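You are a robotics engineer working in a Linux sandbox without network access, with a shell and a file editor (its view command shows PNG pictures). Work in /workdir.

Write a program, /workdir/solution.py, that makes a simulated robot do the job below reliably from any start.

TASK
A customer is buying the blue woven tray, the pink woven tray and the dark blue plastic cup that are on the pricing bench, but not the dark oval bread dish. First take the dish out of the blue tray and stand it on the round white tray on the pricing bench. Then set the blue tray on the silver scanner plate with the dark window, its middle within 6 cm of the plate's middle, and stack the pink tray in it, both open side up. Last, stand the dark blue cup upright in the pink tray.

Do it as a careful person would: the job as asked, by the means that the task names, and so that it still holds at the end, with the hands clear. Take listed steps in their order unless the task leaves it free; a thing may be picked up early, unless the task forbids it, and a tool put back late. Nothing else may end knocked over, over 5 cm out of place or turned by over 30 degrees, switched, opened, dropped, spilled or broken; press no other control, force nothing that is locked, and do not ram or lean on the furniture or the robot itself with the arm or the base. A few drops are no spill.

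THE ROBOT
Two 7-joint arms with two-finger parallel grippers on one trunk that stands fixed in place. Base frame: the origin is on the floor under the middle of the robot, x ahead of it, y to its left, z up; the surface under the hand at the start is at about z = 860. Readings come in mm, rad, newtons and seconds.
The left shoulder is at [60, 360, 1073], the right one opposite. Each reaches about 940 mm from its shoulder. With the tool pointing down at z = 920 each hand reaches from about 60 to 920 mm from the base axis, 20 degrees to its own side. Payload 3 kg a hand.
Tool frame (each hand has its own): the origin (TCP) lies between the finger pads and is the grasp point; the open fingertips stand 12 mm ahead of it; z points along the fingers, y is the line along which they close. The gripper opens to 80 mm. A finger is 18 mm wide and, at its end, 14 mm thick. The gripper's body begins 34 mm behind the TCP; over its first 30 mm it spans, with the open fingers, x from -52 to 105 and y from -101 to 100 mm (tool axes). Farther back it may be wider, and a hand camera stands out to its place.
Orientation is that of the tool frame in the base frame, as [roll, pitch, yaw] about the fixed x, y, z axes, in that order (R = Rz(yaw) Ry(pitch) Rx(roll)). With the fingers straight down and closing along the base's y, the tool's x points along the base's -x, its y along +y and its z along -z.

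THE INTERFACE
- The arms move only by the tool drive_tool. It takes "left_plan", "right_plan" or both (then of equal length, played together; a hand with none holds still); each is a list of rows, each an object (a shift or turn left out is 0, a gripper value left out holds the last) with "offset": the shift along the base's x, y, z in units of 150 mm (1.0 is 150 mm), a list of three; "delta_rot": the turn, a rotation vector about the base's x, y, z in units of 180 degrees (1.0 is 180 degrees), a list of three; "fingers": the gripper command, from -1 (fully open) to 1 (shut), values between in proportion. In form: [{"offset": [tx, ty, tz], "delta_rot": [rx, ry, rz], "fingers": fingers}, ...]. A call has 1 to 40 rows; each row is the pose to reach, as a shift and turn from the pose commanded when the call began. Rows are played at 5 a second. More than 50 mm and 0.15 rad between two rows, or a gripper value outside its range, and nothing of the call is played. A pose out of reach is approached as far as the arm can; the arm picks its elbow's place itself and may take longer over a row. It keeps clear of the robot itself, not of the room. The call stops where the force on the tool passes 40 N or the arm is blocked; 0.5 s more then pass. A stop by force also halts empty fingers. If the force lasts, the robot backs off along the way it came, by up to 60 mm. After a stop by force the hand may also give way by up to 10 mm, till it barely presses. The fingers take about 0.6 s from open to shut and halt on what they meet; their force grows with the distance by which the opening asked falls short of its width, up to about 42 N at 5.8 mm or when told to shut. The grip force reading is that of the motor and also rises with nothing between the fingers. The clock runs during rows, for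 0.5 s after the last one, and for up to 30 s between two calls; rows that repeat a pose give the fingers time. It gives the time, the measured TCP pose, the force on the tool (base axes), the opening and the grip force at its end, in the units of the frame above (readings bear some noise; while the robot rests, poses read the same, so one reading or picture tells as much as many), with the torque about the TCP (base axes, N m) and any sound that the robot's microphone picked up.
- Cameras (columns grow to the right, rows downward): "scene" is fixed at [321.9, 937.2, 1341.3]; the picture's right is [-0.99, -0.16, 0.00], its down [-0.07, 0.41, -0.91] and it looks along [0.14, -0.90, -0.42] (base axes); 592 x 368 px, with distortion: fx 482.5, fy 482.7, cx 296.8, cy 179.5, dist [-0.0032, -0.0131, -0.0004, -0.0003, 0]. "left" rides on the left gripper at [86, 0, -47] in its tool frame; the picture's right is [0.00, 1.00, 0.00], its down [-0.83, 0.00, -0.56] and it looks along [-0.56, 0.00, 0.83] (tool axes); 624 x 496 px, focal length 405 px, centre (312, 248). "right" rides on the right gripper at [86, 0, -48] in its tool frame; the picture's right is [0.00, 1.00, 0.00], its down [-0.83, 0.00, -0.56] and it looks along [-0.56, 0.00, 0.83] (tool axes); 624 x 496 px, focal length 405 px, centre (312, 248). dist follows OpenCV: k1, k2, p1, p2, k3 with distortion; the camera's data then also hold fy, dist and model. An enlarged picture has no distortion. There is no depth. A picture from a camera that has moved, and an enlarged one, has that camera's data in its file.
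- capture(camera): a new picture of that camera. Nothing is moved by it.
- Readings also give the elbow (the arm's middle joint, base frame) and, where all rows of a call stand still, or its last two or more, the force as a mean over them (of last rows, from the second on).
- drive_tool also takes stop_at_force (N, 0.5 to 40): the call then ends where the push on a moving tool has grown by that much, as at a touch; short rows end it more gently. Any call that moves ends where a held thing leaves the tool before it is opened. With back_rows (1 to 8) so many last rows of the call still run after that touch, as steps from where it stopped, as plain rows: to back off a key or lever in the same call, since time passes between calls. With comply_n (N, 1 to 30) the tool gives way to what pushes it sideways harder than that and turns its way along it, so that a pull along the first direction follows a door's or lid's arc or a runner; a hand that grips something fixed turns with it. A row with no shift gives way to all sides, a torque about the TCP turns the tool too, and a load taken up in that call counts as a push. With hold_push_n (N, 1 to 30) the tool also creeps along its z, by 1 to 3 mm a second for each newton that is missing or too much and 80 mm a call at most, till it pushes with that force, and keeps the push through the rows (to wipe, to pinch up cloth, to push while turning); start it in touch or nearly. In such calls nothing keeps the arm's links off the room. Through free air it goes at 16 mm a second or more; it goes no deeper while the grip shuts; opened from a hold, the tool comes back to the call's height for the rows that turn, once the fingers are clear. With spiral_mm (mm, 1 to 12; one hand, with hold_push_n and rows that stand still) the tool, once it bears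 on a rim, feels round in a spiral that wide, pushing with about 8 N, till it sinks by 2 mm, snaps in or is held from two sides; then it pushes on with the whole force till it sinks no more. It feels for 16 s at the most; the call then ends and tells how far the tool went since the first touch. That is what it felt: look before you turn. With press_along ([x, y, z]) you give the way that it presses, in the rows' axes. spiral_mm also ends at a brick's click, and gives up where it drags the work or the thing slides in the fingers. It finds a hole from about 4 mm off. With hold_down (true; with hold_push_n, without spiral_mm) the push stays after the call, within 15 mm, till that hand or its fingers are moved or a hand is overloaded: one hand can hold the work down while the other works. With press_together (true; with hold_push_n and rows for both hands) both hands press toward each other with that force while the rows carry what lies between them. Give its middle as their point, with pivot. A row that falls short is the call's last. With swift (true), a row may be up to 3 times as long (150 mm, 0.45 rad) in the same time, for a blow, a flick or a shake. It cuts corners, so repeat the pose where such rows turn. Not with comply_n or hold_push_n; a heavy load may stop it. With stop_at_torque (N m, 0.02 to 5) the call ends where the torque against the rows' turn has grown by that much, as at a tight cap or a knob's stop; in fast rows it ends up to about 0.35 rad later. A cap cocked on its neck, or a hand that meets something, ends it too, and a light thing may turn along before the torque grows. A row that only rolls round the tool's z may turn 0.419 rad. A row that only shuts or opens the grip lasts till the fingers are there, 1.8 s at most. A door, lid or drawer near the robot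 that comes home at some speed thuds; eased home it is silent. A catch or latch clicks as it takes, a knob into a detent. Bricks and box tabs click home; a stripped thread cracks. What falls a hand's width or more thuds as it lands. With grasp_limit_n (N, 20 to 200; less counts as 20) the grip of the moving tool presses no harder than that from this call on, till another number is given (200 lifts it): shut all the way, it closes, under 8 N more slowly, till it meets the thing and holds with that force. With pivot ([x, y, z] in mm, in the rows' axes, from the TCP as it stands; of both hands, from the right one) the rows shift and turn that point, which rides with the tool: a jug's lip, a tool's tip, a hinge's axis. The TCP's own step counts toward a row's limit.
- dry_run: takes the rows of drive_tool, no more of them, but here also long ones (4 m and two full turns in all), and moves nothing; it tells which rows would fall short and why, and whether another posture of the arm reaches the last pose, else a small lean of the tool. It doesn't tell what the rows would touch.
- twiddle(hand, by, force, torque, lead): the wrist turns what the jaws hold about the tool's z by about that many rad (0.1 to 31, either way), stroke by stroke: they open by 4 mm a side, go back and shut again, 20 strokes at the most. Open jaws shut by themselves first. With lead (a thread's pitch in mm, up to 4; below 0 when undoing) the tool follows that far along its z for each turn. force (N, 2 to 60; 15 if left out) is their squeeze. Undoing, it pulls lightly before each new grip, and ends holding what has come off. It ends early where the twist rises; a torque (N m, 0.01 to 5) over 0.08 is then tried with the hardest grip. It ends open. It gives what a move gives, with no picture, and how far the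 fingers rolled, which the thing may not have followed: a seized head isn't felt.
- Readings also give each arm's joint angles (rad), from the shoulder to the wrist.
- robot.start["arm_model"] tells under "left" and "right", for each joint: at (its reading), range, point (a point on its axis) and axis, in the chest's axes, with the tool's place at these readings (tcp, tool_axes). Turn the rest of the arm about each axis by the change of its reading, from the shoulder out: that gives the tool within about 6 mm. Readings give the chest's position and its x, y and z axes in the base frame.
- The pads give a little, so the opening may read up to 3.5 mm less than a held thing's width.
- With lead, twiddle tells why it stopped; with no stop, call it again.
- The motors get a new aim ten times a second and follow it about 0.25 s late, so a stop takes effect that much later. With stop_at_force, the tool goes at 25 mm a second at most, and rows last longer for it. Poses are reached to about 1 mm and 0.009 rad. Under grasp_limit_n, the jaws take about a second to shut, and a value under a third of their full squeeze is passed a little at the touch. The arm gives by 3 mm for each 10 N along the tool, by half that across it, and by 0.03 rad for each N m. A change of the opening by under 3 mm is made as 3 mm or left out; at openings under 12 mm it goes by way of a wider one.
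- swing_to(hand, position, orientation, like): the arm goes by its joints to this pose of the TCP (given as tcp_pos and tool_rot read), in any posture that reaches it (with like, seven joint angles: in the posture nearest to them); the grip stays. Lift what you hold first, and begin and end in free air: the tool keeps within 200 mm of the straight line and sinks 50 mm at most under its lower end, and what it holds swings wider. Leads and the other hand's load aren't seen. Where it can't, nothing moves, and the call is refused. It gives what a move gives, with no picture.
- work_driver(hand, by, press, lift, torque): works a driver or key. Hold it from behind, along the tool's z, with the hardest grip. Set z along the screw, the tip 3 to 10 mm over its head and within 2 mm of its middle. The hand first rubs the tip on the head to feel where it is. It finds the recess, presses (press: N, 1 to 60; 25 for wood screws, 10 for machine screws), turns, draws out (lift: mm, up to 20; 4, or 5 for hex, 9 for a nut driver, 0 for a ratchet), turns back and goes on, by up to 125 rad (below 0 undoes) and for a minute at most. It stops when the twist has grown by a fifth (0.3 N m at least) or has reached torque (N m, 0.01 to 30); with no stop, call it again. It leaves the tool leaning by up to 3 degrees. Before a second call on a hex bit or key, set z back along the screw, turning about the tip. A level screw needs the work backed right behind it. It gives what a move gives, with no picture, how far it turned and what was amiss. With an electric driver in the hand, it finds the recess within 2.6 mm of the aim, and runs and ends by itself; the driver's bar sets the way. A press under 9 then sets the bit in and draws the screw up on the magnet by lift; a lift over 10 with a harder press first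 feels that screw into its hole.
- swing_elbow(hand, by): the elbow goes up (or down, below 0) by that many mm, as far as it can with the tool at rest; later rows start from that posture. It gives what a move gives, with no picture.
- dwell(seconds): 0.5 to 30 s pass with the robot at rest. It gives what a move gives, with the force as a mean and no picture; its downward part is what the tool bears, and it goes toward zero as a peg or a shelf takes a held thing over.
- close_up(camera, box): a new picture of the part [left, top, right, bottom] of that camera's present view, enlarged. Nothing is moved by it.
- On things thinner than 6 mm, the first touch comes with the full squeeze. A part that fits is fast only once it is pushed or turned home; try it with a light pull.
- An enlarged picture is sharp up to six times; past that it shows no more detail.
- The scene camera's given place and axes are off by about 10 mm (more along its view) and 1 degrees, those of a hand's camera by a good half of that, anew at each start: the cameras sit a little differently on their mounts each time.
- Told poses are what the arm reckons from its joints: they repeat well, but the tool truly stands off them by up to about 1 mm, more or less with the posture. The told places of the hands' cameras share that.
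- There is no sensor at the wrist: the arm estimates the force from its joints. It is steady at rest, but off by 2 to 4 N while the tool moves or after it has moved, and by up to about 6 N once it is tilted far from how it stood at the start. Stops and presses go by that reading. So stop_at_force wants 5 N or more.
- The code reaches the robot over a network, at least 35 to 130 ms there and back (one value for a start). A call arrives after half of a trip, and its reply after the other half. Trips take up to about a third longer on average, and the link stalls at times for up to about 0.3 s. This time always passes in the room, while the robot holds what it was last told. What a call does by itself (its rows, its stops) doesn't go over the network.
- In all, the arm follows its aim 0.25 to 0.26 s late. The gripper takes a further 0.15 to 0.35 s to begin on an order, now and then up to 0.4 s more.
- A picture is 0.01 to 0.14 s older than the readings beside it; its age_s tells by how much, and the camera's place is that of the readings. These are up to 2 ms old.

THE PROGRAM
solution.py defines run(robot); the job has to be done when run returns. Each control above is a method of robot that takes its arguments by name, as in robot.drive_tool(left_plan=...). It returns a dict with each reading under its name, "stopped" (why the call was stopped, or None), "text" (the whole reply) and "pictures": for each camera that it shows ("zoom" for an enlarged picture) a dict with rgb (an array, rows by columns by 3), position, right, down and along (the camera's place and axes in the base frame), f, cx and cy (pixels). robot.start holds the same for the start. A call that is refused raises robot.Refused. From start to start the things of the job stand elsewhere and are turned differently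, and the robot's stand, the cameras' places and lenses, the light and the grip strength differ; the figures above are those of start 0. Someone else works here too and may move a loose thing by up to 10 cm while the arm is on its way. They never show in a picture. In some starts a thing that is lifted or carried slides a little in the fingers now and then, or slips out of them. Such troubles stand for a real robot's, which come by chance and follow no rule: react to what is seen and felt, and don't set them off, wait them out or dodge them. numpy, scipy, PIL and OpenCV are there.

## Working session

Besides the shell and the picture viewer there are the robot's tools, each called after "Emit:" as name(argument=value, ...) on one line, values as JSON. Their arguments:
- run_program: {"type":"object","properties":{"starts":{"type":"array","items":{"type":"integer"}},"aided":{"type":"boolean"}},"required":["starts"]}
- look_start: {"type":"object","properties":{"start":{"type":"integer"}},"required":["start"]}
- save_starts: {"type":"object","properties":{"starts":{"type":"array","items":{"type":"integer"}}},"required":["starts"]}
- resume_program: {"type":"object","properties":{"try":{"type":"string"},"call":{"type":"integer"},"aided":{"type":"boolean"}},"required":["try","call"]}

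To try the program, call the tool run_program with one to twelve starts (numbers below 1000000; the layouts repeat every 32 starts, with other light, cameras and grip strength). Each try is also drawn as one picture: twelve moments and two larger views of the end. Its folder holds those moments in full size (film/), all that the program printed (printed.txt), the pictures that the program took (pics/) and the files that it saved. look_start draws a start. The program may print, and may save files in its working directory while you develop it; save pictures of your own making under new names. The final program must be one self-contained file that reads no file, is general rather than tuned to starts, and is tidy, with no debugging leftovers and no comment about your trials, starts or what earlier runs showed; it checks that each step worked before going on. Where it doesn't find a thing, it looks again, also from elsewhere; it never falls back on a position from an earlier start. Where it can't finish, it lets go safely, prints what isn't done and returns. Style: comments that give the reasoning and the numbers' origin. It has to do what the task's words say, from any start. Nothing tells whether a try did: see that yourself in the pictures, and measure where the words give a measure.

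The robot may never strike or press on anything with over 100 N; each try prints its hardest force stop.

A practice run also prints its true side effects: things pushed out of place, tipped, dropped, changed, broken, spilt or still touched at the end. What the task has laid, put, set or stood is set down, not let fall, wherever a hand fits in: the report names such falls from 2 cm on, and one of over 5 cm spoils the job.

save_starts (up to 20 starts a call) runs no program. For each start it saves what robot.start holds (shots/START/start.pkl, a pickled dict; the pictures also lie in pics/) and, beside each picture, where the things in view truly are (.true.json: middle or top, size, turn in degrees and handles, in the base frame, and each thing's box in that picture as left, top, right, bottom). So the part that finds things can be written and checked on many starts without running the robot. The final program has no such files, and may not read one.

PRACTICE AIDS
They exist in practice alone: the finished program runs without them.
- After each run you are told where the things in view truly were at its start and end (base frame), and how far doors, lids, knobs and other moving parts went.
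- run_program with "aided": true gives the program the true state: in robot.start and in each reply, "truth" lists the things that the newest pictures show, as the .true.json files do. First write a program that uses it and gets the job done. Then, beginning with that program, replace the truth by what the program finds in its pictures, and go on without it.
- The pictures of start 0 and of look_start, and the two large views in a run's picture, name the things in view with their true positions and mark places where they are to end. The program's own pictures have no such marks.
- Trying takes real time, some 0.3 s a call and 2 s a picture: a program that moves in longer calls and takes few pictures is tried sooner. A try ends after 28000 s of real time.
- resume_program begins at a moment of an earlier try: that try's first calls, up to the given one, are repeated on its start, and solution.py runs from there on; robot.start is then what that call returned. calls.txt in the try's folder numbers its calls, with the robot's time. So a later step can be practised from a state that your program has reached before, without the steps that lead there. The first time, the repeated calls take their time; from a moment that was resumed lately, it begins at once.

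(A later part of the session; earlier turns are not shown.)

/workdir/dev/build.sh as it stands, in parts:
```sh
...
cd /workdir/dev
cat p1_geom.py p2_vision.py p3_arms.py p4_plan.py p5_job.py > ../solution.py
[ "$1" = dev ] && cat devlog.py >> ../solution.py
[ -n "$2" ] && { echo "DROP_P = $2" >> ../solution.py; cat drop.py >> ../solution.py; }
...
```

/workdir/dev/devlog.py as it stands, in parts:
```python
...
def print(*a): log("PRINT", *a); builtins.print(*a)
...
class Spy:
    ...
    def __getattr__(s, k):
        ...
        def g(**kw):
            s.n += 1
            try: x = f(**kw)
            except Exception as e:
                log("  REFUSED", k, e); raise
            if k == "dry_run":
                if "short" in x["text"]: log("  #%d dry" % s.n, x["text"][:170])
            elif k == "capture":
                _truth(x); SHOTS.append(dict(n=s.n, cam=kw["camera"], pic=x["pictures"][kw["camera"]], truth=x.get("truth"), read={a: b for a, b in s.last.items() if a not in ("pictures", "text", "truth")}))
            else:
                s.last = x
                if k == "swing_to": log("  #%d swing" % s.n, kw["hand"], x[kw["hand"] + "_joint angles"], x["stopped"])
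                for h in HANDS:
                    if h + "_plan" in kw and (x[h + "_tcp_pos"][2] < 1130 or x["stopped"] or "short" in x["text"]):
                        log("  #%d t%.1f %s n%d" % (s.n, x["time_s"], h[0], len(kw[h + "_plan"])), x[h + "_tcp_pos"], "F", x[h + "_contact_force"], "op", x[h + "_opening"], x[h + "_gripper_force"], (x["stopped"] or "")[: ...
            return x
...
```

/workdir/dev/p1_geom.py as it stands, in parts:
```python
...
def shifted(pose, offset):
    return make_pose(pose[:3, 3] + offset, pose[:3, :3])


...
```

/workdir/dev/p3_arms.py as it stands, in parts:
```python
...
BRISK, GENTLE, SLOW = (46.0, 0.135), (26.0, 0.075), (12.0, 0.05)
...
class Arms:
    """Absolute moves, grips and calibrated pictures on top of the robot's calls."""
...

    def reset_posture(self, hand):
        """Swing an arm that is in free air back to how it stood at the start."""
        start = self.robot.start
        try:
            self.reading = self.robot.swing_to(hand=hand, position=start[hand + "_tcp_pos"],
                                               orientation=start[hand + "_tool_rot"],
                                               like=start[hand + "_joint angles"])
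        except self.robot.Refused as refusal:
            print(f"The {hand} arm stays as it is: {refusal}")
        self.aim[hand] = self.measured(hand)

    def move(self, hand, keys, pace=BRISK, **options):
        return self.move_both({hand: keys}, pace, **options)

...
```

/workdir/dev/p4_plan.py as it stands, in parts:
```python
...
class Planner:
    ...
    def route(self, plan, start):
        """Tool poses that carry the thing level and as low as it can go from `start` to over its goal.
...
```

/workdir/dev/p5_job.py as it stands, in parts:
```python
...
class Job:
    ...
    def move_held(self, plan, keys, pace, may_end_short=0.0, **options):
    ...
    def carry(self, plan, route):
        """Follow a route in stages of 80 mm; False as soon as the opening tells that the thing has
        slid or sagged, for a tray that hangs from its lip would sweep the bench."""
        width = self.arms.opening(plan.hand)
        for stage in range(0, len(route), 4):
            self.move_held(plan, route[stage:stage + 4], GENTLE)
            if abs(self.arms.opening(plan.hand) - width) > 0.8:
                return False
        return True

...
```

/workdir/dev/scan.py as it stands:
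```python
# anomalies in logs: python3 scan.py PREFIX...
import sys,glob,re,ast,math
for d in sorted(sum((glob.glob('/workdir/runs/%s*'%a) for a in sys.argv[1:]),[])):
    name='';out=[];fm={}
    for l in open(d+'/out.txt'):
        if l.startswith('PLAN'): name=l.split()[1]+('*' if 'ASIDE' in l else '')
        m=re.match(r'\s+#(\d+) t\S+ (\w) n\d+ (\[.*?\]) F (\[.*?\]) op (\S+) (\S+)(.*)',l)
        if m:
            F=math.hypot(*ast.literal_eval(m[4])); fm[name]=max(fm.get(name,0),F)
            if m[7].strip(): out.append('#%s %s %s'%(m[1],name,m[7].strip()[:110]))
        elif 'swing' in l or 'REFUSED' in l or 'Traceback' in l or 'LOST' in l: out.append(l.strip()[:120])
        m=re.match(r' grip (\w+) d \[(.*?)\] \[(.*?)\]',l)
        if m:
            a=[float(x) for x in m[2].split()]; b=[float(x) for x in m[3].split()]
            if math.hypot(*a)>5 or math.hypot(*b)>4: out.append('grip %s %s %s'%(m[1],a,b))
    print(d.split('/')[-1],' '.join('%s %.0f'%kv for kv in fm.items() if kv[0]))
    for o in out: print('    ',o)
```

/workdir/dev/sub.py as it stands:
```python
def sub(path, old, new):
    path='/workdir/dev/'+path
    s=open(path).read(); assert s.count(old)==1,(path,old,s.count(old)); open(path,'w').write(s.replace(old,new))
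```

Emit:
resume_program(try="021_start203", call=130, aided=true)

```text
start 203: the program ran to its end; ended at 184 s after 6 calls; force stops 0; side effects: cup is still touched; picture: runs/022_start203/film.png
truly, at the start (base frame, mm): bread dish middle [550.0, -410.0, 898.0], turned 0.0 degrees; round tray middle [396.0, -44.0, 876.0], turned -79.0 degrees; woven tray middle [550.0, -410.0, 891.0], turned -90.0 degrees; scanner plate top [710.0, -100.0, 862.0], turned -90.0 degrees; woven tray middle [697.0, 382.0, 891.0], turned -163.0 degrees; plastic cup middle [370.0, 240.0, 910.0], turned -79.0 degrees; new tray top [697.0, 382.0, 864.0], turned -163.0 degrees; print key middle [863.0, -428.0, 949.0], slid to -0.0 (shut 0.0, open 3.0); barcode scanner trigger middle [956.0, 75.0, 985.0], turned to -0.0 degrees (shut 0.0, open 12.0); barcode scanner middle [990.0, 75.0, 956.0], turned -90.0 degrees; ticket printer middle [915.0, -390.0, 902.0], turned -90.0 degrees; lid middle [1005.0, 250.0, 1027.0], turned -80.0 degrees; printer lid middle [966.0, -390.0, 958.0], turned to -0.0 degrees (shut 0.0, open 95.0)
truly, at the end (base frame, mm): bread dish middle [384.0, -44.0, 897.0], turned 90.0 degrees; round tray middle [396.0, -44.0, 876.0], turned -79.0 degrees; woven tray middle [712.0, -100.0, 893.0], turned 0.0 degrees; scanner plate top [710.0, -100.0, 862.0], turned -90.0 degrees; woven tray middle [713.0, -100.0, 899.0], turned 180.0 degrees; plastic cup middle [666.0, -63.0, 1022.0], turned -62.0 degrees; new tray top [714.0, -100.0, 872.0], turned 180.0 degrees; barcode scanner trigger middle [956.0, 75.0, 985.0], turned to -0.0 degrees (shut 0.0, open 12.0); barcode scanner middle [990.0, 75.0, 956.0], turned -90.0 degrees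; price checker switch middle [975.0, -80.0, 900.0], turned to 12.0 degrees (shut -12.0, open 12.0); clear key middle [975.0, -135.0, 900.0], slid to -0.0 (shut 0.0, open 3.0); label roll middle [990.0, -255.0, 890.0], turned -90.0 degrees; lid middle [1005.0, 250.0, 1027.0], turned -80.0 degrees
truly, parts that move: print key slides from 0 (shut) to 3 (open) mm: -0 at the start, -0 to -0 on the way, -0 at the end; barcode scanner trigger turns from 0 (shut) to 12 (open) degrees: -0 at the start, -0 to -0 on the way, -0 at the end; printer lid turns from 0 (shut) to 95 (open) degrees: -0 at the start, -0 to -0 on the way, -0 at the end; price checker switch turns from -12 (shut) to 12 (open) degrees: 12 at the start, 12 to 12 on the way, 12 at the end; clear key slides from 0 (shut) to 3 (open) mm: -0 at the start, -0 to -0 on the way, -0 at the end; top label chest drawer slides from 0 (shut) to 655 (open) mm: 0 at the start, 0 to 0 on the way, 0 at the end; second label chest drawer slides from 0 (shut) to 655 (open) mm: 0 at the start, 0 to 0 on the way, 0 at the end
start 176.6 [563.8, 76.8, 1046.1] [2.423, -0.264, -1.869, 2.039, -0.201, 0.974, -2.368] [192.0, 369.9, 1371.9] 4.3 None
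elbow 177.6 [563.6, 76.4, 1046.2] [2.546, -0.192, -2.012, 2.042, -0.105, 0.963, -2.435] [180.0, 351.0, 1376.1] 4.3 None
time_s: 177.6
move 178.8 [598.9, 38.9, 1045.9] [2.653, -0.475, -1.997, 1.84, -0.398, 1.058, -2.224] [250.0, 376.2, 1337.9] 4.3 None
elbow 180.0 [598.2, 38.8, 1046.5] [2.833, -0.349, -2.229, 1.85, -0.22, 1.019, -2.337] [227.8, 345.0, 1353.0] 4.3 None
time_s: 180.0
move 181.3 [633.5, 0.8, 1046.2] [2.855, -0.627, -2.098, 1.613, -0.496, 1.152, -2.171] [290.0, 352.9, 1305.0] 4.3 None
elbow 182.2 [633.5, 0.9, 1046.1] [2.855, -0.627, -2.098, 1.613, -0.496, 1.15, -2.171] [290.0, 352.9, 1305.0] 4.3 None
time_s: 182.2
move 183.6 [662.5, -30.3, 1046.4] [2.861, -1.185, -1.6, 1.335, -1.141, 1.539, -1.951] [365.1, 362.8, 1190.0] 4.3 None
```

```bash
cd /workdir/dev; cat p1_geom.py p2_vision.py p3_arms.py > ../solution.py; cat >> ../solution.py <<'E'

def run(robot):
    a = Arms(robot); h = "left"
    def show(t): r = a.reading; print(t, r["time_s"], r[h+"_tcp_pos"], r[h+"_joint angles"], r[h+"_elbow"], r[h+"_opening"], r["stopped"])
    show("start")
    for k in range(6):
        if k < 3: a.reading = robot.swing_elbow(hand=h, by=150); show("elbow")
        a.move(h, [shifted(a.aim[h], (50, -53, 25 * (k < 3)))], GENTLE); show("move")
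E
```

```text
(no output)
```

Emit:
resume_program(try="021_start203", call=124, aided=true)

```text
start 203: the program ran to its end; ended at 181 s after 9 calls; force stops 0; side effects: cup is still touched; picture: runs/023_start203/film.png
truly, at the start (base frame, mm): bread dish middle [550.0, -410.0, 898.0], turned 0.0 degrees; round tray middle [396.0, -44.0, 876.0], turned -79.0 degrees; woven tray middle [550.0, -410.0, 891.0], turned -90.0 degrees; scanner plate top [710.0, -100.0, 862.0], turned -90.0 degrees; woven tray middle [697.0, 382.0, 891.0], turned -163.0 degrees; plastic cup middle [370.0, 240.0, 910.0], turned -79.0 degrees; new tray top [697.0, 382.0, 864.0], turned -163.0 degrees; print key middle [863.0, -428.0, 949.0], slid to -0.0 (shut 0.0, open 3.0); barcode scanner trigger middle [956.0, 75.0, 985.0], turned to -0.0 degrees (shut 0.0, open 12.0); barcode scanner middle [990.0, 75.0, 956.0], turned -90.0 degrees; ticket printer middle [915.0, -390.0, 902.0], turned -90.0 degrees; lid middle [1005.0, 250.0, 1027.0], turned -80.0 degrees; printer lid middle [966.0, -390.0, 958.0], turned to -0.0 degrees (shut 0.0, open 95.0)
truly, at the end (base frame, mm): bread dish middle [384.0, -44.0, 897.0], turned 90.0 degrees; round tray middle [396.0, -44.0, 876.0], turned -79.0 degrees; woven tray middle [712.0, -100.0, 893.0], turned 0.0 degrees; scanner plate top [710.0, -100.0, 862.0], turned -90.0 degrees; woven tray middle [713.0, -100.0, 899.0], turned 180.0 degrees; plastic cup middle [670.0, -77.0, 1015.0], turned -79.0 degrees; new tray top [714.0, -100.0, 872.0], turned 180.0 degrees; barcode scanner trigger middle [956.0, 75.0, 985.0], turned to -0.0 degrees (shut 0.0, open 12.0); barcode scanner middle [990.0, 75.0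, 956.0], turned -90.0 degrees; price checker switch middle [975.0, -80.0, 900.0], turned to 12.0 degrees (shut -12.0, open 12.0); clear key middle [975.0, -135.0, 900.0], slid to -0.0 (shut 0.0, open 3.0); label roll middle [990.0, -255.0, 890.0], turned -90.0 degrees; print key middle [863.0, -428.0, 949.0], slid to -0.0 (shut 0.0, open 3.0); ticket printer middle [915.0, -390.0, 902.0], turned -90.0 degrees; lid middle [1005.0, 250.0, 1027.0], turned -80.0 degrees
truly, parts that move: print key slides from 0 (shut) to 3 (open) mm: -0 at the start, -0 to -0 on the way, -0 at the end; barcode scanner trigger turns from 0 (shut) to 12 (open) degrees: -0 at the start, -0 to -0 on the way, -0 at the end; printer lid turns from 0 (shut) to 95 (open) degrees: -0 at the start, -0 to -0 on the way, -0 at the end; price checker switch turns from -12 (shut) to 12 (open) degrees: 12 at the start, 12 to 12 on the way, 12 at the end; clear key slides from 0 (shut) to 3 (open) mm: -0 at the start, -0 to -0 on the way, -0 at the end; top label chest drawer slides from 0 (shut) to 655 (open) mm: 0 at the start, 0 to 0 on the way, 0 at the end; second label chest drawer slides from 0 (shut) to 655 (open) mm: 0 at the start, 0 to 0 on the way, 0 at the end
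start 168.9 [375.8, 273.3, 964.0] [1.07, -0.812, -0.955, 2.859, -0.686, 0.941, -2.574] [25.0, 564.9, 1324.9] 4.3 None
elbow 170.4 [375.8, 272.8, 964.2] [0.623, -0.579, -0.45, 2.897, -0.202, 0.778, -2.93] [-9.0, 454.0, 1378.1] 4.3 None
move 171.8 [426.0, 220.2, 989.0] [0.754, -0.4, -0.433, 2.693, -0.096, 0.799, -2.901] [43.9, 422.1, 1392.9] 4.3 None
elbow 172.7 [425.9, 220.5, 989.1] [0.752, -0.4, -0.433, 2.693, -0.096, 0.799, -2.901] [43.9, 422.1, 1392.9] 4.3 None
move 174.1 [475.9, 166.7, 1013.7] [0.833, -0.223, -0.421, 2.466, 0.005, 0.853, -2.897] [87.0, 380.0, 1398.1] 4.3 None
elbow 175.0 [475.8, 166.9, 1013.7] [0.833, -0.223, -0.421, 2.466, 0.005, 0.855, -2.897] [87.0, 380.0, 1398.1] 4.3 None
move 176.5 [525.9, 113.6, 1038.7] [0.867, -0.044, -0.403, 2.213, 0.094, 0.941, -2.904] [125.0, 334.1, 1391.9] 4.3 None
move 177.9 [575.5, 60.8, 1039.2] [0.862, 0.168, -0.377, 1.962, 0.183, 1.0, -2.922] [166.9, 281.9, 1372.0] 4.3 None
move 179.5 [625.5, 7.8, 1039.0] [0.826, 0.384, -0.337, 1.662, 0.244, 1.094, -2.911] [209.0, 237.9, 1337.0] 4.3 None
move 180.9 [675.7, -44.9, 1039.2] [0.764, 0.635, -0.293, 1.264, 0.279, 1.239, -2.875] [258.1, 203.1, 1279.9] 4.3 None
```

```bash
cd /workdir/dev; python3 - <<'E'
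from sub import sub
sub('p3_arms.py','''    def reset_posture(self, hand):''','''    def raise_elbow(self, hand):
        """Close to its shoulder the arm leans back and swings its elbow out. Reaching forward from
        there would lead the elbow round the shoulder, and wind the arm up."""
        _, lean, swing = self.reading[hand + "_joint angles"][:3]
        if lean < 0 and abs(swing) > 0.6:
            self.reading = self.robot.swing_elbow(hand=hand, by=200)

    def reset_posture(self, hand):''')
sub('p5_job.py','''            self.move_held(plan, route[stage:stage + 4], GENTLE)
''','''            self.arms.raise_elbow(plan.hand)
            self.move_held(plan, route[stage:stage + 4], GENTLE)
''')
sub('devlog.py','''                if k == "swing_to":''','''                if k in ("swing_to", "swing_elbow"):''')
E
./build.sh dev
```

```text
1501 ../solution.py
```

Emit:
run_program(starts=[203,30,212,213,214,215,216,217,218,219,220,221], aided=true)

```text
start 203: the program ran to its end; ended at 190 s after 142 calls; force stops 0; side effects: none; picture: runs/024_start203/film.png
truly, at the start (base frame, mm): bread dish middle [550.0, -410.0, 898.0], turned 0.0 degrees; round tray middle [396.0, -44.0, 876.0], turned -79.0 degrees; woven tray middle [550.0, -410.0, 891.0], turned -90.0 degrees; scanner plate top [710.0, -100.0, 862.0], turned -90.0 degrees; woven tray middle [697.0, 382.0, 891.0], turned -163.0 degrees; plastic cup middle [370.0, 240.0, 910.0], turned -79.0 degrees; new tray top [697.0, 382.0, 864.0], turned -163.0 degrees; print key middle [863.0, -428.0, 949.0], slid to -0.0 (shut 0.0, open 3.0); barcode scanner trigger middle [956.0, 75.0, 985.0], turned to -0.0 degrees (shut 0.0, open 12.0); barcode scanner middle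 [990.0, 75.0, 956.0], turned -90.0 degrees; ticket printer middle [915.0, -390.0, 902.0], turned -90.0 degrees; lid middle [1005.0, 250.0, 1027.0], turned -80.0 degrees; printer lid middle [966.0, -390.0, 958.0], turned to -0.0 degrees (shut 0.0, open 95.0)
truly, at the end (base frame, mm): bread dish middle [383.0, -44.0, 897.0], turned 90.0 degrees; round tray middle [396.0, -44.0, 876.0], turned -79.0 degrees; woven tray middle [710.0, -84.0, 893.0], turned 0.0 degrees; scanner plate top [710.0, -100.0, 862.0], turned -90.0 degrees; woven tray middle [711.0, -85.0, 899.0], turned -180.0 degrees; plastic cup middle [711.0, -85.0, 922.0], turned -50.0 degrees; new tray top [711.0, -85.0, 872.0], turned -180.0 degrees
truly, parts that move: print key slides from 0 (shut) to 3 (open) mm: -0 at the start, -0 to -0 on the way, -0 at the end; barcode scanner trigger turns from 0 (shut) to 12 (open) degrees: -0 at the start, -0 to -0 on the way, -0 at the end; printer lid turns from 0 (shut) to 95 (open) degrees: -0 at the start, -0 to -0 on the way, -0 at the end; price checker switch turns from -12 (shut) to 12 (open) degrees: 12 at the start, 12 to 12 on the way, 12 at the end; clear key slides from 0 (shut) to 3 (open) mm: -0 at the start, -0 to -0 on the way, -0 at the end; top label chest drawer slides from 0 (shut) to 655 (open) mm: 0 at the start, 0 to 0 on the way, 0 at the end; second label chest drawer slides from 0 (shut) to 655 (open) mm: 0 at the start, 0 to 0 on the way, 0 at the end
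All done.

start 30: the program ran to its end; ended at 273 s after 201 calls; force stops 0; side effects: none; picture: runs/024_start30/film.png
truly, at the start (base frame, mm): bread dish middle [550.0, -460.0, 898.0], turned 0.0 degrees; round tray middle [357.0, -131.0, 876.0], turned 5.0 degrees; woven tray middle [550.0, -460.0, 891.0], turned -90.0 degrees; scanner plate top [710.0, -150.0, 862.0], turned -90.0 degrees; woven tray middle [592.0, 329.0, 891.0], turned -32.0 degrees; plastic cup middle [281.0, 122.0, 910.0], turned -92.0 degrees; new tray top [592.0, 329.0, 864.0], turned -32.0 degrees; print key middle [863.0, -478.0, 949.0], slid to -0.0 (shut 0.0, open 3.0)
truly, at the end (base frame, mm): bread dish middle [355.0, -129.0, 897.0], turned 90.0 degrees; round tray middle [357.0, -131.0, 876.0], turned 5.0 degrees; woven tray middle [741.0, -149.0, 894.0], turned 0.0 degrees; scanner plate top [710.0, -150.0, 862.0], turned -90.0 degrees; woven tray middle [741.0, -148.0, 898.0], turned 0.0 degrees; plastic cup middle [739.0, -148.0, 921.0], turned -91.0 degrees; new tray top [741.0, -148.0, 871.0], turned 0.0 degrees
truly, parts that move: print key slides from 0 (shut) to 3 (open) mm: -0 at the start, -0 to -0 on the way, -0 at the end; barcode scanner trigger turns from 0 (shut) to 12 (open) degrees: -0 at the start, -0 to -0 on the way, -0 at the end; price checker switch turns from -12 (shut) to 12 (open) degrees: 12 at the start, 12 to 12 on the way, 12 at the end; clear key slides from 0 (shut) to 3 (open) mm: -0 at the start, -0 to -0 on the way, -0 at the end; printer lid turns from 0 (shut) to 95 (open) degrees: -0 at the start, -0 to -0 on the way, -0 at the end
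Setback: the dark blue cup is no longer where it was.
Setback: the bread dish is no longer where it was.
Setback: the bread dish is no longer where it was.
All done.

start 212: the program ran to its end; ended at 188 s after 143 calls; force stops 0; side effects: none; picture: runs/024_start212/film.png
truly, at the start (base frame, mm): bread dish middle [600.0, -460.0, 898.0], turned 0.0 degrees; round tray middle [429.0, -158.0, 876.0], turned 92.0 degrees; woven tray middle [600.0, -460.0, 891.0], turned -90.0 degrees; scanner plate top [760.0, -150.0, 862.0], turned -90.0 degrees; woven tray middle [674.0, 374.0, 891.0], turned -147.0 degrees; plastic cup middle [419.0, 75.0, 910.0], turned -177.0 degrees; new tray top [674.0, 374.0, 864.0], turned -147.0 degrees; promotion sticker middle [642.0, -645.0, 861.0], turned -94.0 degrees; backing card middle [640.0, -680.0, 860.0], turned -94.0 degrees; print key middle [913.0, -478.0, 949.0], slid to -0.0 (shut 0.0, open 3.0)
truly, at the end (base frame, mm): bread dish middle [419.0, -157.0, 897.0], turned 90.0 degrees; round tray middle [429.0, -158.0, 876.0], turned 92.0 degrees; woven tray middle [761.0, -150.0, 894.0], turned 0.0 degrees; scanner plate top [760.0, -150.0, 862.0], turned -90.0 degrees; woven tray middle [762.0, -150.0, 899.0], turned -180.0 degrees; plastic cup middle [759.0, -147.0, 922.0], turned -176.0 degrees; new tray top [762.0, -150.0, 872.0], turned -180.0 degrees
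truly, parts that move: print key slides from 0 (shut) to 3 (open) mm: -0 at the start, -0 to -0 on the way, -0 at the end; barcode scanner trigger turns from 0 (shut) to 12 (open) degrees: -0 at the start, -0 to -0 on the way, -0 at the end; price checker switch turns from -12 (shut) to 12 (open) degrees: 12 at the start, 12 to 12 on the way, 12 at the end; clear key slides from 0 (shut) to 3 (open) mm: -0 at the start, -0 to -0 on the way, -0 at the end; printer lid turns from 0 (shut) to 95 (open) degrees: -0 at the start, -0 to -0 on the way, -0 at the end; second label chest drawer slides from 0 (shut) to 655 (open) mm: 0 at the start, 0 to 0 on the way, 0 at the end; third label chest drawer slides from 0 (shut) to 655 (open) mm: 0 at the start, 0 to 0 on the way, 0 at the end
All done.

start 213: the program ran to its end; ended at 201 s after 148 calls; force stops 0; side effects: none; picture: runs/024_start213/film.png
truly, at the start (base frame, mm): bread dish middle [600.0, -460.0, 898.0], turned 0.0 degrees; round tray middle [429.0, -148.0, 876.0], turned 180.0 degrees; woven tray middle [600.0, -460.0, 891.0], turned -90.0 degrees; scanner plate top [760.0, -150.0, 862.0], turned -90.0 degrees; woven tray middle [626.0, 337.0, 891.0], turned -98.0 degrees; plastic cup middle [563.0, 71.0, 910.0], turned 98.0 degrees; new tray top [626.0, 337.0, 864.0], turned -98.0 degrees; print key middle [913.0, -478.0, 949.0], slid to -0.0 (shut 0.0, open 3.0)
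truly, at the end (base frame, mm): bread dish middle [419.0, -147.0, 897.0], turned 90.0 degrees; round tray middle [429.0, -148.0, 876.0], turned 180.0 degrees; woven tray middle [762.0, -151.0, 894.0], turned 0.0 degrees; scanner plate top [760.0, -150.0, 862.0], turned -90.0 degrees; woven tray middle [762.0, -152.0, 898.0], turned 0.0 degrees; plastic cup middle [762.0, -148.0, 921.0], turned 99.0 degrees; new tray top [762.0, -152.0, 871.0], turned 0.0 degrees
truly, parts that move: print key slides from 0 (shut) to 3 (open) mm: -0 at the start, -0 to -0 on the way, -0 at the end; barcode scanner trigger turns from 0 (shut) to 12 (open) degrees: -0 at the start, -0 to -0 on the way, -0 at the end; price checker switch turns from -12 (shut) to 12 (open) degrees: 12 at the start, 12 to 12 on the way, 12 at the end; printer lid turns from 0 (shut) to 95 (open) degrees: -0 at the start, -0 to -0 on the way, -0 at the end; left stock cupboard door turns from 0 (shut) to 108 (open) degrees: 0 at the start, 0 to 0 on the way, 0 at the end; clear key slides from 0 (shut) to 3 (open) mm: -0 at the start, -0 to -0 on the way, -0 at the end; top label chest drawer slides from 0 (shut) to 655 (open) mm: 0 at the start, 0 to 0 on the way, 0 at the end; second label chest drawer slides from 0 (shut) to 655 (open) mm: 0 at the start, 0 to 0 on the way, 0 at the end
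All done.

start 214: the program ran to its end; ended at 200 s after 146 calls; force stops 0; side effects: none; picture: runs/024_start214/film.png
truly, at the start (base frame, mm): bread dish middle [500.0, -460.0, 898.0], turned 0.0 degrees; round tray middle [388.0, -93.0, 876.0], turned 177.0 degrees; woven tray middle [500.0, -460.0, 891.0], turned -90.0 degrees; scanner plate top [660.0, -150.0, 862.0], turned -90.0 degrees; woven tray middle [567.0, 373.0, 891.0], turned -84.0 degrees; plastic cup middle [426.0, 148.0, 910.0], turned 124.0 degrees; new tray top [567.0, 373.0, 864.0], turned -84.0 degrees; print key middle [813.0, -478.0, 949.0], slid to -0.0 (shut 0.0, open 3.0); ticket printer middle [865.0, -440.0, 902.0], turned -90.0 degrees; printer lid middle [916.0, -440.0, 958.0], turned to -0.0 degrees (shut 0.0, open 95.0); label roll middle [904.0, -440.0, 910.0], turned -90.0 degrees
truly, at the end (base frame, mm): bread dish middle [366.0, -91.0, 897.0], turned 90.0 degrees; round tray middle [388.0, -93.0, 876.0], turned 177.0 degrees; woven tray middle [692.0, -149.0, 894.0], turned 0.0 degrees; scanner plate top [660.0, -150.0, 862.0], turned -90.0 degrees; woven tray middle [693.0, -149.0, 899.0], turned 180.0 degrees; plastic cup middle [692.0, -148.0, 922.0], turned 126.0 degrees; new tray top [693.0, -149.0, 872.0], turned 180.0 degrees
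truly, parts that move: print key slides from 0 (shut) to 3 (open) mm: -0 at the start, -0 to -0 on the way, -0 at the end; printer lid turns from 0 (shut) to 95 (open) degrees: -0 at the start, -0 to -0 on the way, -0 at the end; barcode scanner trigger turns from 0 (shut) to 12 (open) degrees: -0 at the start, -0 to -0 on the way, -0 at the end; price checker switch turns from -12 (shut) to 12 (open) degrees: 12 at the start, 12 to 12 on the way, 12 at the end; clear key slides from 0 (shut) to 3 (open) mm: -0 at the start, -0 to -0 on the way, -0 at the end
All done.

start 215: the program ran to its end; ended at 231 s after 175 calls; force stops 0; side effects: none; picture: runs/024_start215/film.png
truly, at the start (base frame, mm): bread dish middle [550.0, -360.0, 898.0], turned 0.0 degrees; round tray middle [400.0, -50.0, 876.0], turned -90.0 degrees; woven tray middle [550.0, -360.0, 891.0], turned -90.0 degrees; scanner plate top [710.0, -50.0, 862.0], turned -90.0 degrees; woven tray middle [659.0, 325.0, 891.0], turned 77.0 degrees; plastic cup middle [334.0, 380.0, 910.0], turned -169.0 degrees; new tray top [659.0, 325.0, 864.0], turned 77.0 degrees; print key middle [863.0, -378.0, 949.0], slid to -0.0 (shut 0.0, open 3.0); promotion sticker middle [592.0, -545.0, 861.0], turned -94.0 degrees; backing card middle [590.0, -580.0, 860.0], turned -94.0 degrees; promotion sticker middle [587.0, -615.0, 861.0], turned -94.0 degrees; ticket printer middle [915.0, -340.0, 902.0], turned -90.0 degrees; delivery docket middle [750.0, -580.0, 860.0], turned -86.0 degrees; printer lid middle [966.0, -340.0, 958.0], turned to -0.0 degrees (shut 0.0, open 95.0); label roll middle [954.0, -340.0, 910.0], turned -90.0 degrees
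truly, at the end (base frame, mm): bread dish middle [384.0, -49.0, 897.0], turned 90.0 degrees; round tray middle [400.0, -50.0, 876.0], turned -90.0 degrees; woven tray middle [709.0, -50.0, 894.0], turned -7.0 degrees; scanner plate top [710.0, -50.0, 862.0], turned -90.0 degrees; woven tray middle [709.0, -50.0, 899.0], turned 173.0 degrees; plastic cup middle [709.0, -50.0, 922.0], turned -170.0 degrees; new tray top [710.0, -50.0, 872.0], turned 173.0 degrees
truly, parts that move: print key slides from 0 (shut) to 3 (open) mm: -0 at the start, -0 to -0 on the way, -0 at the end; printer lid turns from 0 (shut) to 95 (open) degrees: -0 at the start, -0 to -0 on the way, -0 at the end; barcode scanner trigger turns from 0 (shut) to 12 (open) degrees: -0 at the start, -0 to -0 on the way, -0 at the end; price checker switch turns from -12 (shut) to 12 (open) degrees: 12 at the start, 12 to 12 on the way, 12 at the end; clear key slides from 0 (shut) to 3 (open) mm: -0 at the start, -0 to -0 on the way, -0 at the end; top label chest drawer slides from 0 (shut) to 655 (open) mm: 0 at the start, 0 to 0 on the way, 0 at the end; second label chest drawer slides from 0 (shut) to 655 (open) mm: 0 at the start, 0 to 0 on the way, 0 at the end
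Setback: the dark blue cup slipped out of the fingers.
All done.

start 216: the program ran to its end; ended at 188 s after 142 calls; force stops 0; side effects: none; picture: runs/024_start216/film.png
truly, at the start (base frame, mm): bread dish middle [600.0, -410.0, 898.0], turned 0.0 degrees; round tray middle [506.0, -112.0, 876.0], turned 10.0 degrees; woven tray middle [600.0, -410.0, 891.0], turned -90.0 degrees; scanner plate top [760.0, -100.0, 862.0], turned -90.0 degrees; woven tray middle [717.0, 355.0, 891.0], turned 56.0 degrees; plastic cup middle [401.0, 103.0, 910.0], turned 98.0 degrees; new tray top [717.0, 355.0, 864.0], turned 56.0 degrees; print key middle [913.0, -428.0, 949.0], slid to -0.0 (shut 0.0, open 3.0)
truly, at the end (base frame, mm): bread dish middle [484.0, -111.0, 897.0], turned 90.0 degrees; round tray middle [506.0, -112.0, 876.0], turned 10.0 degrees; woven tray middle [806.0, -100.0, 894.0], turned -173.0 degrees; scanner plate top [760.0, -100.0, 862.0], turned -90.0 degrees; woven tray middle [805.0, -100.0, 899.0], turned 7.0 degrees; plastic cup middle [805.0, -98.0, 922.0], turned 104.0 degrees; new tray top [805.0, -100.0, 872.0], turned 7.0 degrees
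truly, parts that move: print key slides from 0 (shut) to 3 (open) mm: -0 at the start, -0 to -0 on the way, -0 at the end; barcode scanner trigger turns from 0 (shut) to 12 (open) degrees: -0 at the start, -0 to -0 on the way, -0 at the end; price checker switch turns from -12 (shut) to 12 (open) degrees: 12 at the start, 12 to 12 on the way, 12 at the end; clear key slides from 0 (shut) to 3 (open) mm: -0 at the start, -0 to -0 on the way, -0 at the end; printer lid turns from 0 (shut) to 95 (open) degrees: -0 at the start, -0 to -0 on the way, -0 at the end; top label chest drawer slides from 0 (shut) to 655 (open) mm: 0 at the start, 0 to 0 on the way, 0 at the end; second label chest drawer slides from 0 (shut) to 655 (open) mm: 0 at the start, 0 to 0 on the way, 0 at the end
All done.

start 217: the program ran to its end; ended at 190 s after 147 calls; force stops 0; side effects: none; picture: runs/024_start217/film.png
truly, at the start (base frame, mm): bread dish middle [550.0, -360.0, 898.0], turned 0.0 degrees; round tray middle [389.0, -27.0, 876.0], turned 87.0 degrees; woven tray middle [550.0, -360.0, 891.0], turned -90.0 degrees; scanner plate top [710.0, -50.0, 862.0], turned -90.0 degrees; woven tray middle [512.0, 450.0, 891.0], turned -81.0 degrees; plastic cup middle [317.0, 210.0, 910.0], turned -110.0 degrees; new tray top [512.0, 450.0, 864.0], turned -81.0 degrees; print key middle [863.0, -378.0, 949.0], slid to -0.0 (shut 0.0, open 3.0)
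truly, at the end (base frame, mm): bread dish middle [376.0, -26.0, 897.0], turned 90.0 degrees; round tray middle [389.0, -27.0, 876.0], turned 87.0 degrees; woven tray middle [712.0, -35.0, 894.0], turned 0.0 degrees; scanner plate top [710.0, -50.0, 862.0], turned -90.0 degrees; woven tray middle [713.0, -35.0, 899.0], turned 180.0 degrees; plastic cup middle [712.0, -35.0, 922.0], turned -50.0 degrees; new tray top [713.0, -35.0, 872.0], turned 180.0 degrees
truly, parts that move: print key slides from 0 (shut) to 3 (open) mm: -0 at the start, -0 to -0 on the way, -0 at the end; barcode scanner trigger turns from 0 (shut) to 12 (open) degrees: -0 at the start, -0 to -0 on the way, -0 at the end; price checker switch turns from -12 (shut) to 12 (open) degrees: 12 at the start, 12 to 12 on the way, 12 at the end; clear key slides from 0 (shut) to 3 (open) mm: -0 at the start, -0 to -0 on the way, -0 at the end; printer lid turns from 0 (shut) to 95 (open) degrees: -0 at the start, -0 to -0 on the way, -0 at the end
All done.

start 218: the program ran to its end; ended at 237 s after 181 calls; force stops 0; side effects: none; picture: runs/024_start218/film.png
truly, at the start (base frame, mm): bread dish middle [600.0, -360.0, 898.0], turned 0.0 degrees; round tray middle [421.0, -20.0, 876.0], turned -172.0 degrees; woven tray middle [600.0, -360.0, 891.0], turned -90.0 degrees; scanner plate top [760.0, -50.0, 862.0], turned -90.0 degrees; woven tray middle [689.0, 495.0, 891.0], turned -20.0 degrees; plastic cup middle [396.0, 451.0, 910.0], turned 33.0 degrees; new tray top [689.0, 495.0, 864.0], turned -20.0 degrees; print key middle [913.0, -378.0, 949.0], slid to -0.0 (shut 0.0, open 3.0)
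truly, at the end (base frame, mm): bread dish middle [414.0, -18.0, 897.0], turned 89.0 degrees; round tray middle [421.0, -20.0, 876.0], turned -172.0 degrees; woven tray middle [747.0, -34.0, 894.0], turned 0.0 degrees; scanner plate top [760.0, -50.0, 862.0], turned -90.0 degrees; woven tray middle [748.0, -34.0, 898.0], turned 0.0 degrees; plastic cup middle [746.0, -34.0, 921.0], turned 31.0 degrees; new tray top [748.0, -34.0, 871.0], turned 0.0 degrees
truly, parts that move: print key slides from 0 (shut) to 3 (open) mm: -0 at the start, -0 to -0 on the way, -0 at the end; barcode scanner trigger turns from 0 (shut) to 12 (open) degrees: -0 at the start, -0 to -0 on the way, -0 at the end; price checker switch turns from -12 (shut) to 12 (open) degrees: 12 at the start, 12 to 12 on the way, 12 at the end; printer lid turns from 0 (shut) to 95 (open) degrees: -0 at the start, -0 to -0 on the way, -0 at the end; clear key slides from 0 (shut) to 3 (open) mm: -0 at the start, -0 to -0 on the way, -0 at the end; left stock cupboard door turns from 0 (shut) to 108 (open) degrees: 0 at the start, 0 to 0 on the way, 0 at the end; top label chest drawer slides from 0 (shut) to 655 (open) mm: 0 at the start, 0 to 0 on the way, 0 at the end; second label chest drawer slides from 0 (shut) to 655 (open) mm: 0 at the start, 0 to 0 on the way, 0 at the end
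Setback: the pink tray slipped out of the fingers.
Setback: the dark blue cup is no longer where it was.
All done.

start 219: the program ran to its end; ended at 200 s after 146 calls; force stops 0; side effects: none; picture: runs/024_start219/film.png
truly, at the start (base frame, mm): bread dish middle [550.0, -460.0, 898.0], turned 0.0 degrees; round tray middle [435.0, -138.0, 876.0], turned -77.0 degrees; woven tray middle [550.0, -460.0, 891.0], turned -90.0 degrees; scanner plate top [710.0, -150.0, 862.0], turned -90.0 degrees; woven tray middle [670.0, 285.0, 891.0], turned 162.0 degrees; plastic cup middle [295.0, 319.0, 910.0], turned 20.0 degrees; new tray top [670.0, 285.0, 864.0], turned 162.0 degrees; print key middle [863.0, -478.0, 949.0], slid to -0.0 (shut 0.0, open 3.0); lid middle [1005.0, 200.0, 1027.0], turned -80.0 degrees; barcode scanner trigger middle [956.0, 25.0, 985.0], turned to -0.0 degrees (shut 0.0, open 12.0); promotion sticker middle [592.0, -645.0, 861.0], turned -94.0 degrees; ticket printer middle [915.0, -440.0, 902.0], turned -90.0 degrees; top label chest drawer middle [594.0, 367.0, 741.0], slid to 0.0 (shut 0.0, open 655.0); barcode scanner middle [990.0, 25.0, 956.0], turned -90.0 degrees; printer lid middle [966.0, -440.0, 958.0], turned to -0.0 degrees (shut 0.0, open 95.0); backing card middle [590.0, -680.0, 860.0], turned -94.0 degrees
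truly, at the end (base frame, mm): bread dish middle [413.0, -138.0, 897.0], turned 90.0 degrees; round tray middle [435.0, -138.0, 876.0], turned -77.0 degrees; woven tray middle [744.0, -166.0, 894.0], turned -173.0 degrees; scanner plate top [710.0, -150.0, 862.0], turned -90.0 degrees; woven tray middle [744.0, -166.0, 898.0], turned -173.0 degrees; plastic cup middle [744.0, -164.0, 921.0], turned 25.0 degrees; new tray top [744.0, -166.0, 871.0], turned -173.0 degrees
truly, parts that move: print key slides from 0 (shut) to 3 (open) mm: -0 at the start, -0 to -0 on the way, -0 at the end; barcode scanner trigger turns from 0 (shut) to 12 (open) degrees: -0 at the start, -0 to -0 on the way, -0 at the end; top label chest drawer slides from 0 (shut) to 655 (open) mm: 0 at the start, 0 to 0 on the way, 0 at the end; printer lid turns from 0 (shut) to 95 (open) degrees: -0 at the start, -0 to -0 on the way, -0 at the end; price checker switch turns from -12 (shut) to 12 (open) degrees: 12 at the start, 12 to 12 on the way, 12 at the end; clear key slides from 0 (shut) to 3 (open) mm: -0 at the start, -0 to -0 on the way, -0 at the end; second label chest drawer slides from 0 (shut) to 655 (open) mm: 0 at the start, 0 to 0 on the way, 0 at the end
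All done.

start 220: the program ran to its end; ended at 242 s after 175 calls; force stops 0; side effects: none; picture: runs/024_start220/film.png
truly, at the start (base frame, mm): bread dish middle [550.0, -410.0, 898.0], turned 0.0 degrees; round tray middle [391.0, -115.0, 876.0], turned 5.0 degrees; woven tray middle [550.0, -410.0, 891.0], turned -90.0 degrees; scanner plate top [710.0, -100.0, 862.0], turned -90.0 degrees; woven tray middle [608.0, 205.0, 891.0], turned 93.0 degrees; plastic cup middle [301.0, 190.0, 910.0], turned 83.0 degrees; new tray top [608.0, 205.0, 864.0], turned 93.0 degrees; print key middle [863.0, -428.0, 949.0], slid to -0.0 (shut 0.0, open 3.0); promotion sticker middle [592.0, -595.0, 861.0], turned -94.0 degrees; backing card middle [590.0, -630.0, 860.0], turned -94.0 degrees; promotion sticker middle [588.0, -665.0, 861.0], turned -94.0 degrees; ticket printer middle [915.0, -390.0, 902.0], turned -90.0 degrees; delivery docket middle [750.0, -630.0, 860.0], turned -86.0 degrees; printer lid middle [966.0, -390.0, 958.0], turned to -0.0 degrees (shut 0.0, open 95.0)
truly, at the end (base frame, mm): bread dish middle [377.0, -113.0, 897.0], turned 90.0 degrees; round tray middle [391.0, -115.0, 876.0], turned 5.0 degrees; woven tray middle [713.0, -99.0, 893.0], turned 0.0 degrees; scanner plate top [710.0, -100.0, 862.0], turned -90.0 degrees; woven tray middle [714.0, -99.0, 899.0], turned -180.0 degrees; plastic cup middle [713.0, -98.0, 922.0], turned 172.0 degrees; new tray top [714.0, -99.0, 872.0], turned -180.0 degrees
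truly, parts that move: print key slides from 0 (shut) to 3 (open) mm: -0 at the start, -0 to -0 on the way, -0 at the end; printer lid turns from 0 (shut) to 95 (open) degrees: -0 at the start, -0 to -0 on the way, -0 at the end; barcode scanner trigger turns from 0 (shut) to 12 (open) degrees: -0 at the start, -0 to -0 on the way, -0 at the end; price checker switch turns from -12 (shut) to 12 (open) degrees: 12 at the start, 12 to 12 on the way, 12 at the end; clear key slides from 0 (shut) to 3 (open) mm: -0 at the start, -0 to -0 on the way, -0 at the end
All done.

start 221: the program ran to its end; ended at 215 s after 154 calls; force stops 0; side effects: cup tipped; cup was dropped, not set down; picture: runs/024_start221/film.png
truly, at the start (base frame, mm): bread dish middle [500.0, -460.0, 898.0], turned 0.0 degrees; round tray middle [384.0, -128.0, 876.0], turned 167.0 degrees; woven tray middle [500.0, -460.0, 891.0], turned -90.0 degrees; scanner plate top [660.0, -150.0, 862.0], turned -90.0 degrees; woven tray middle [501.0, 251.0, 891.0], turned 179.0 degrees; plastic cup middle [295.0, 335.0, 910.0], turned 65.0 degrees; new tray top [501.0, 251.0, 864.0], turned 179.0 degrees; lid middle [955.0, 200.0, 1027.0], turned -80.0 degrees; barcode scanner trigger middle [906.0, 25.0, 985.0], turned to -0.0 degrees (shut 0.0, open 12.0); barcode scanner middle [940.0, 25.0, 956.0], turned -90.0 degrees; glass storage jar middle [955.0, 200.0, 942.0], turned -80.0 degrees; print key middle [813.0, -478.0, 949.0], slid to -0.0 (shut 0.0, open 3.0); backing card middle [540.0, -680.0, 860.0], turned -94.0 degrees
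truly, at the end (base frame, mm): bread dish middle [362.0, -127.0, 897.0], turned 90.0 degrees; round tray middle [384.0, -128.0, 876.0], turned 167.0 degrees; woven tray middle [671.0, -166.0, 894.0], turned -165.0 degrees; scanner plate top [660.0, -150.0, 862.0], turned -90.0 degrees; woven tray middle [670.0, -166.0, 899.0], turned 15.0 degrees; plastic cup middle [719.0, -59.0, 904.0], turned -162.0 degrees; new tray top [670.0, -166.0, 872.0], turned 15.0 degrees
truly, parts that move: barcode scanner trigger turns from 0 (shut) to 12 (open) degrees: -0 at the start, -0 to -0 on the way, -0 at the end; print key slides from 0 (shut) to 3 (open) mm: -0 at the start, -0 to -0 on the way, -0 at the end; price checker switch turns from -12 (shut) to 12 (open) degrees: 12 at the start, 12 to 12 on the way, 12 at the end; clear key slides from 0 (shut) to 3 (open) mm: -0 at the start, -0 to -0 on the way, -0 at the end; printer lid turns from 0 (shut) to 95 (open) degrees: -0 at the start, -0 to -0 on the way, -0 at the end
Setback: the dark blue cup slipped out of the fingers.
Setback: no clear grip on the dark blue cup is in reach.
Setback: no clear grip on the dark blue cup is in reach.
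Setback: no clear grip on the dark blue cup is in reach.
Not done: stand the cup in the pink tray.
```

```bash
cd /workdir/dev; ls; wc -l p*.py; ls ../runs | tail -30
```

```text
bak1
base0.py
build.sh
devlog.py
drop.py
e1.py
e2.py
e3.py
e4.py
e5.py
ed1.py
grips.py
last_dev_solution.py
mont.py
off.py
ov.py
p1_geom.py
p2_vision.py
p3_arms.py
p4_plan.py
p5_job.py
pics.py
scan.py
sub.py
t1.py
t10.py
t11.py
t12.py
t13.py
t14.py
t15.py
t16.py
t17.py
t18.py
t19.py
t2.py
t20.py
t21.py
t3.py
t4.py
t5.py
t6.py
t7.py
t8.py
t9.py
vis0.py
zoom.py
  190 p1_geom.py
  270 p2_vision.py
  206 p3_arms.py
  337 p4_plan.py
  424 p5_job.py
    8 pics.py
 1435 total
020_start114
020_start115
020_start116
020_start117
021_start200
021_start201
021_start202
021_start203
021_start204
021_start205
021_start206
021_start207
021_start208
021_start209
021_start210
021_start211
022_start203
023_start203
024_start203
024_start212
024_start213
024_start214
024_start215
024_start216
024_start217
024_start218
024_start219
024_start220
024_start221
024_start30
```

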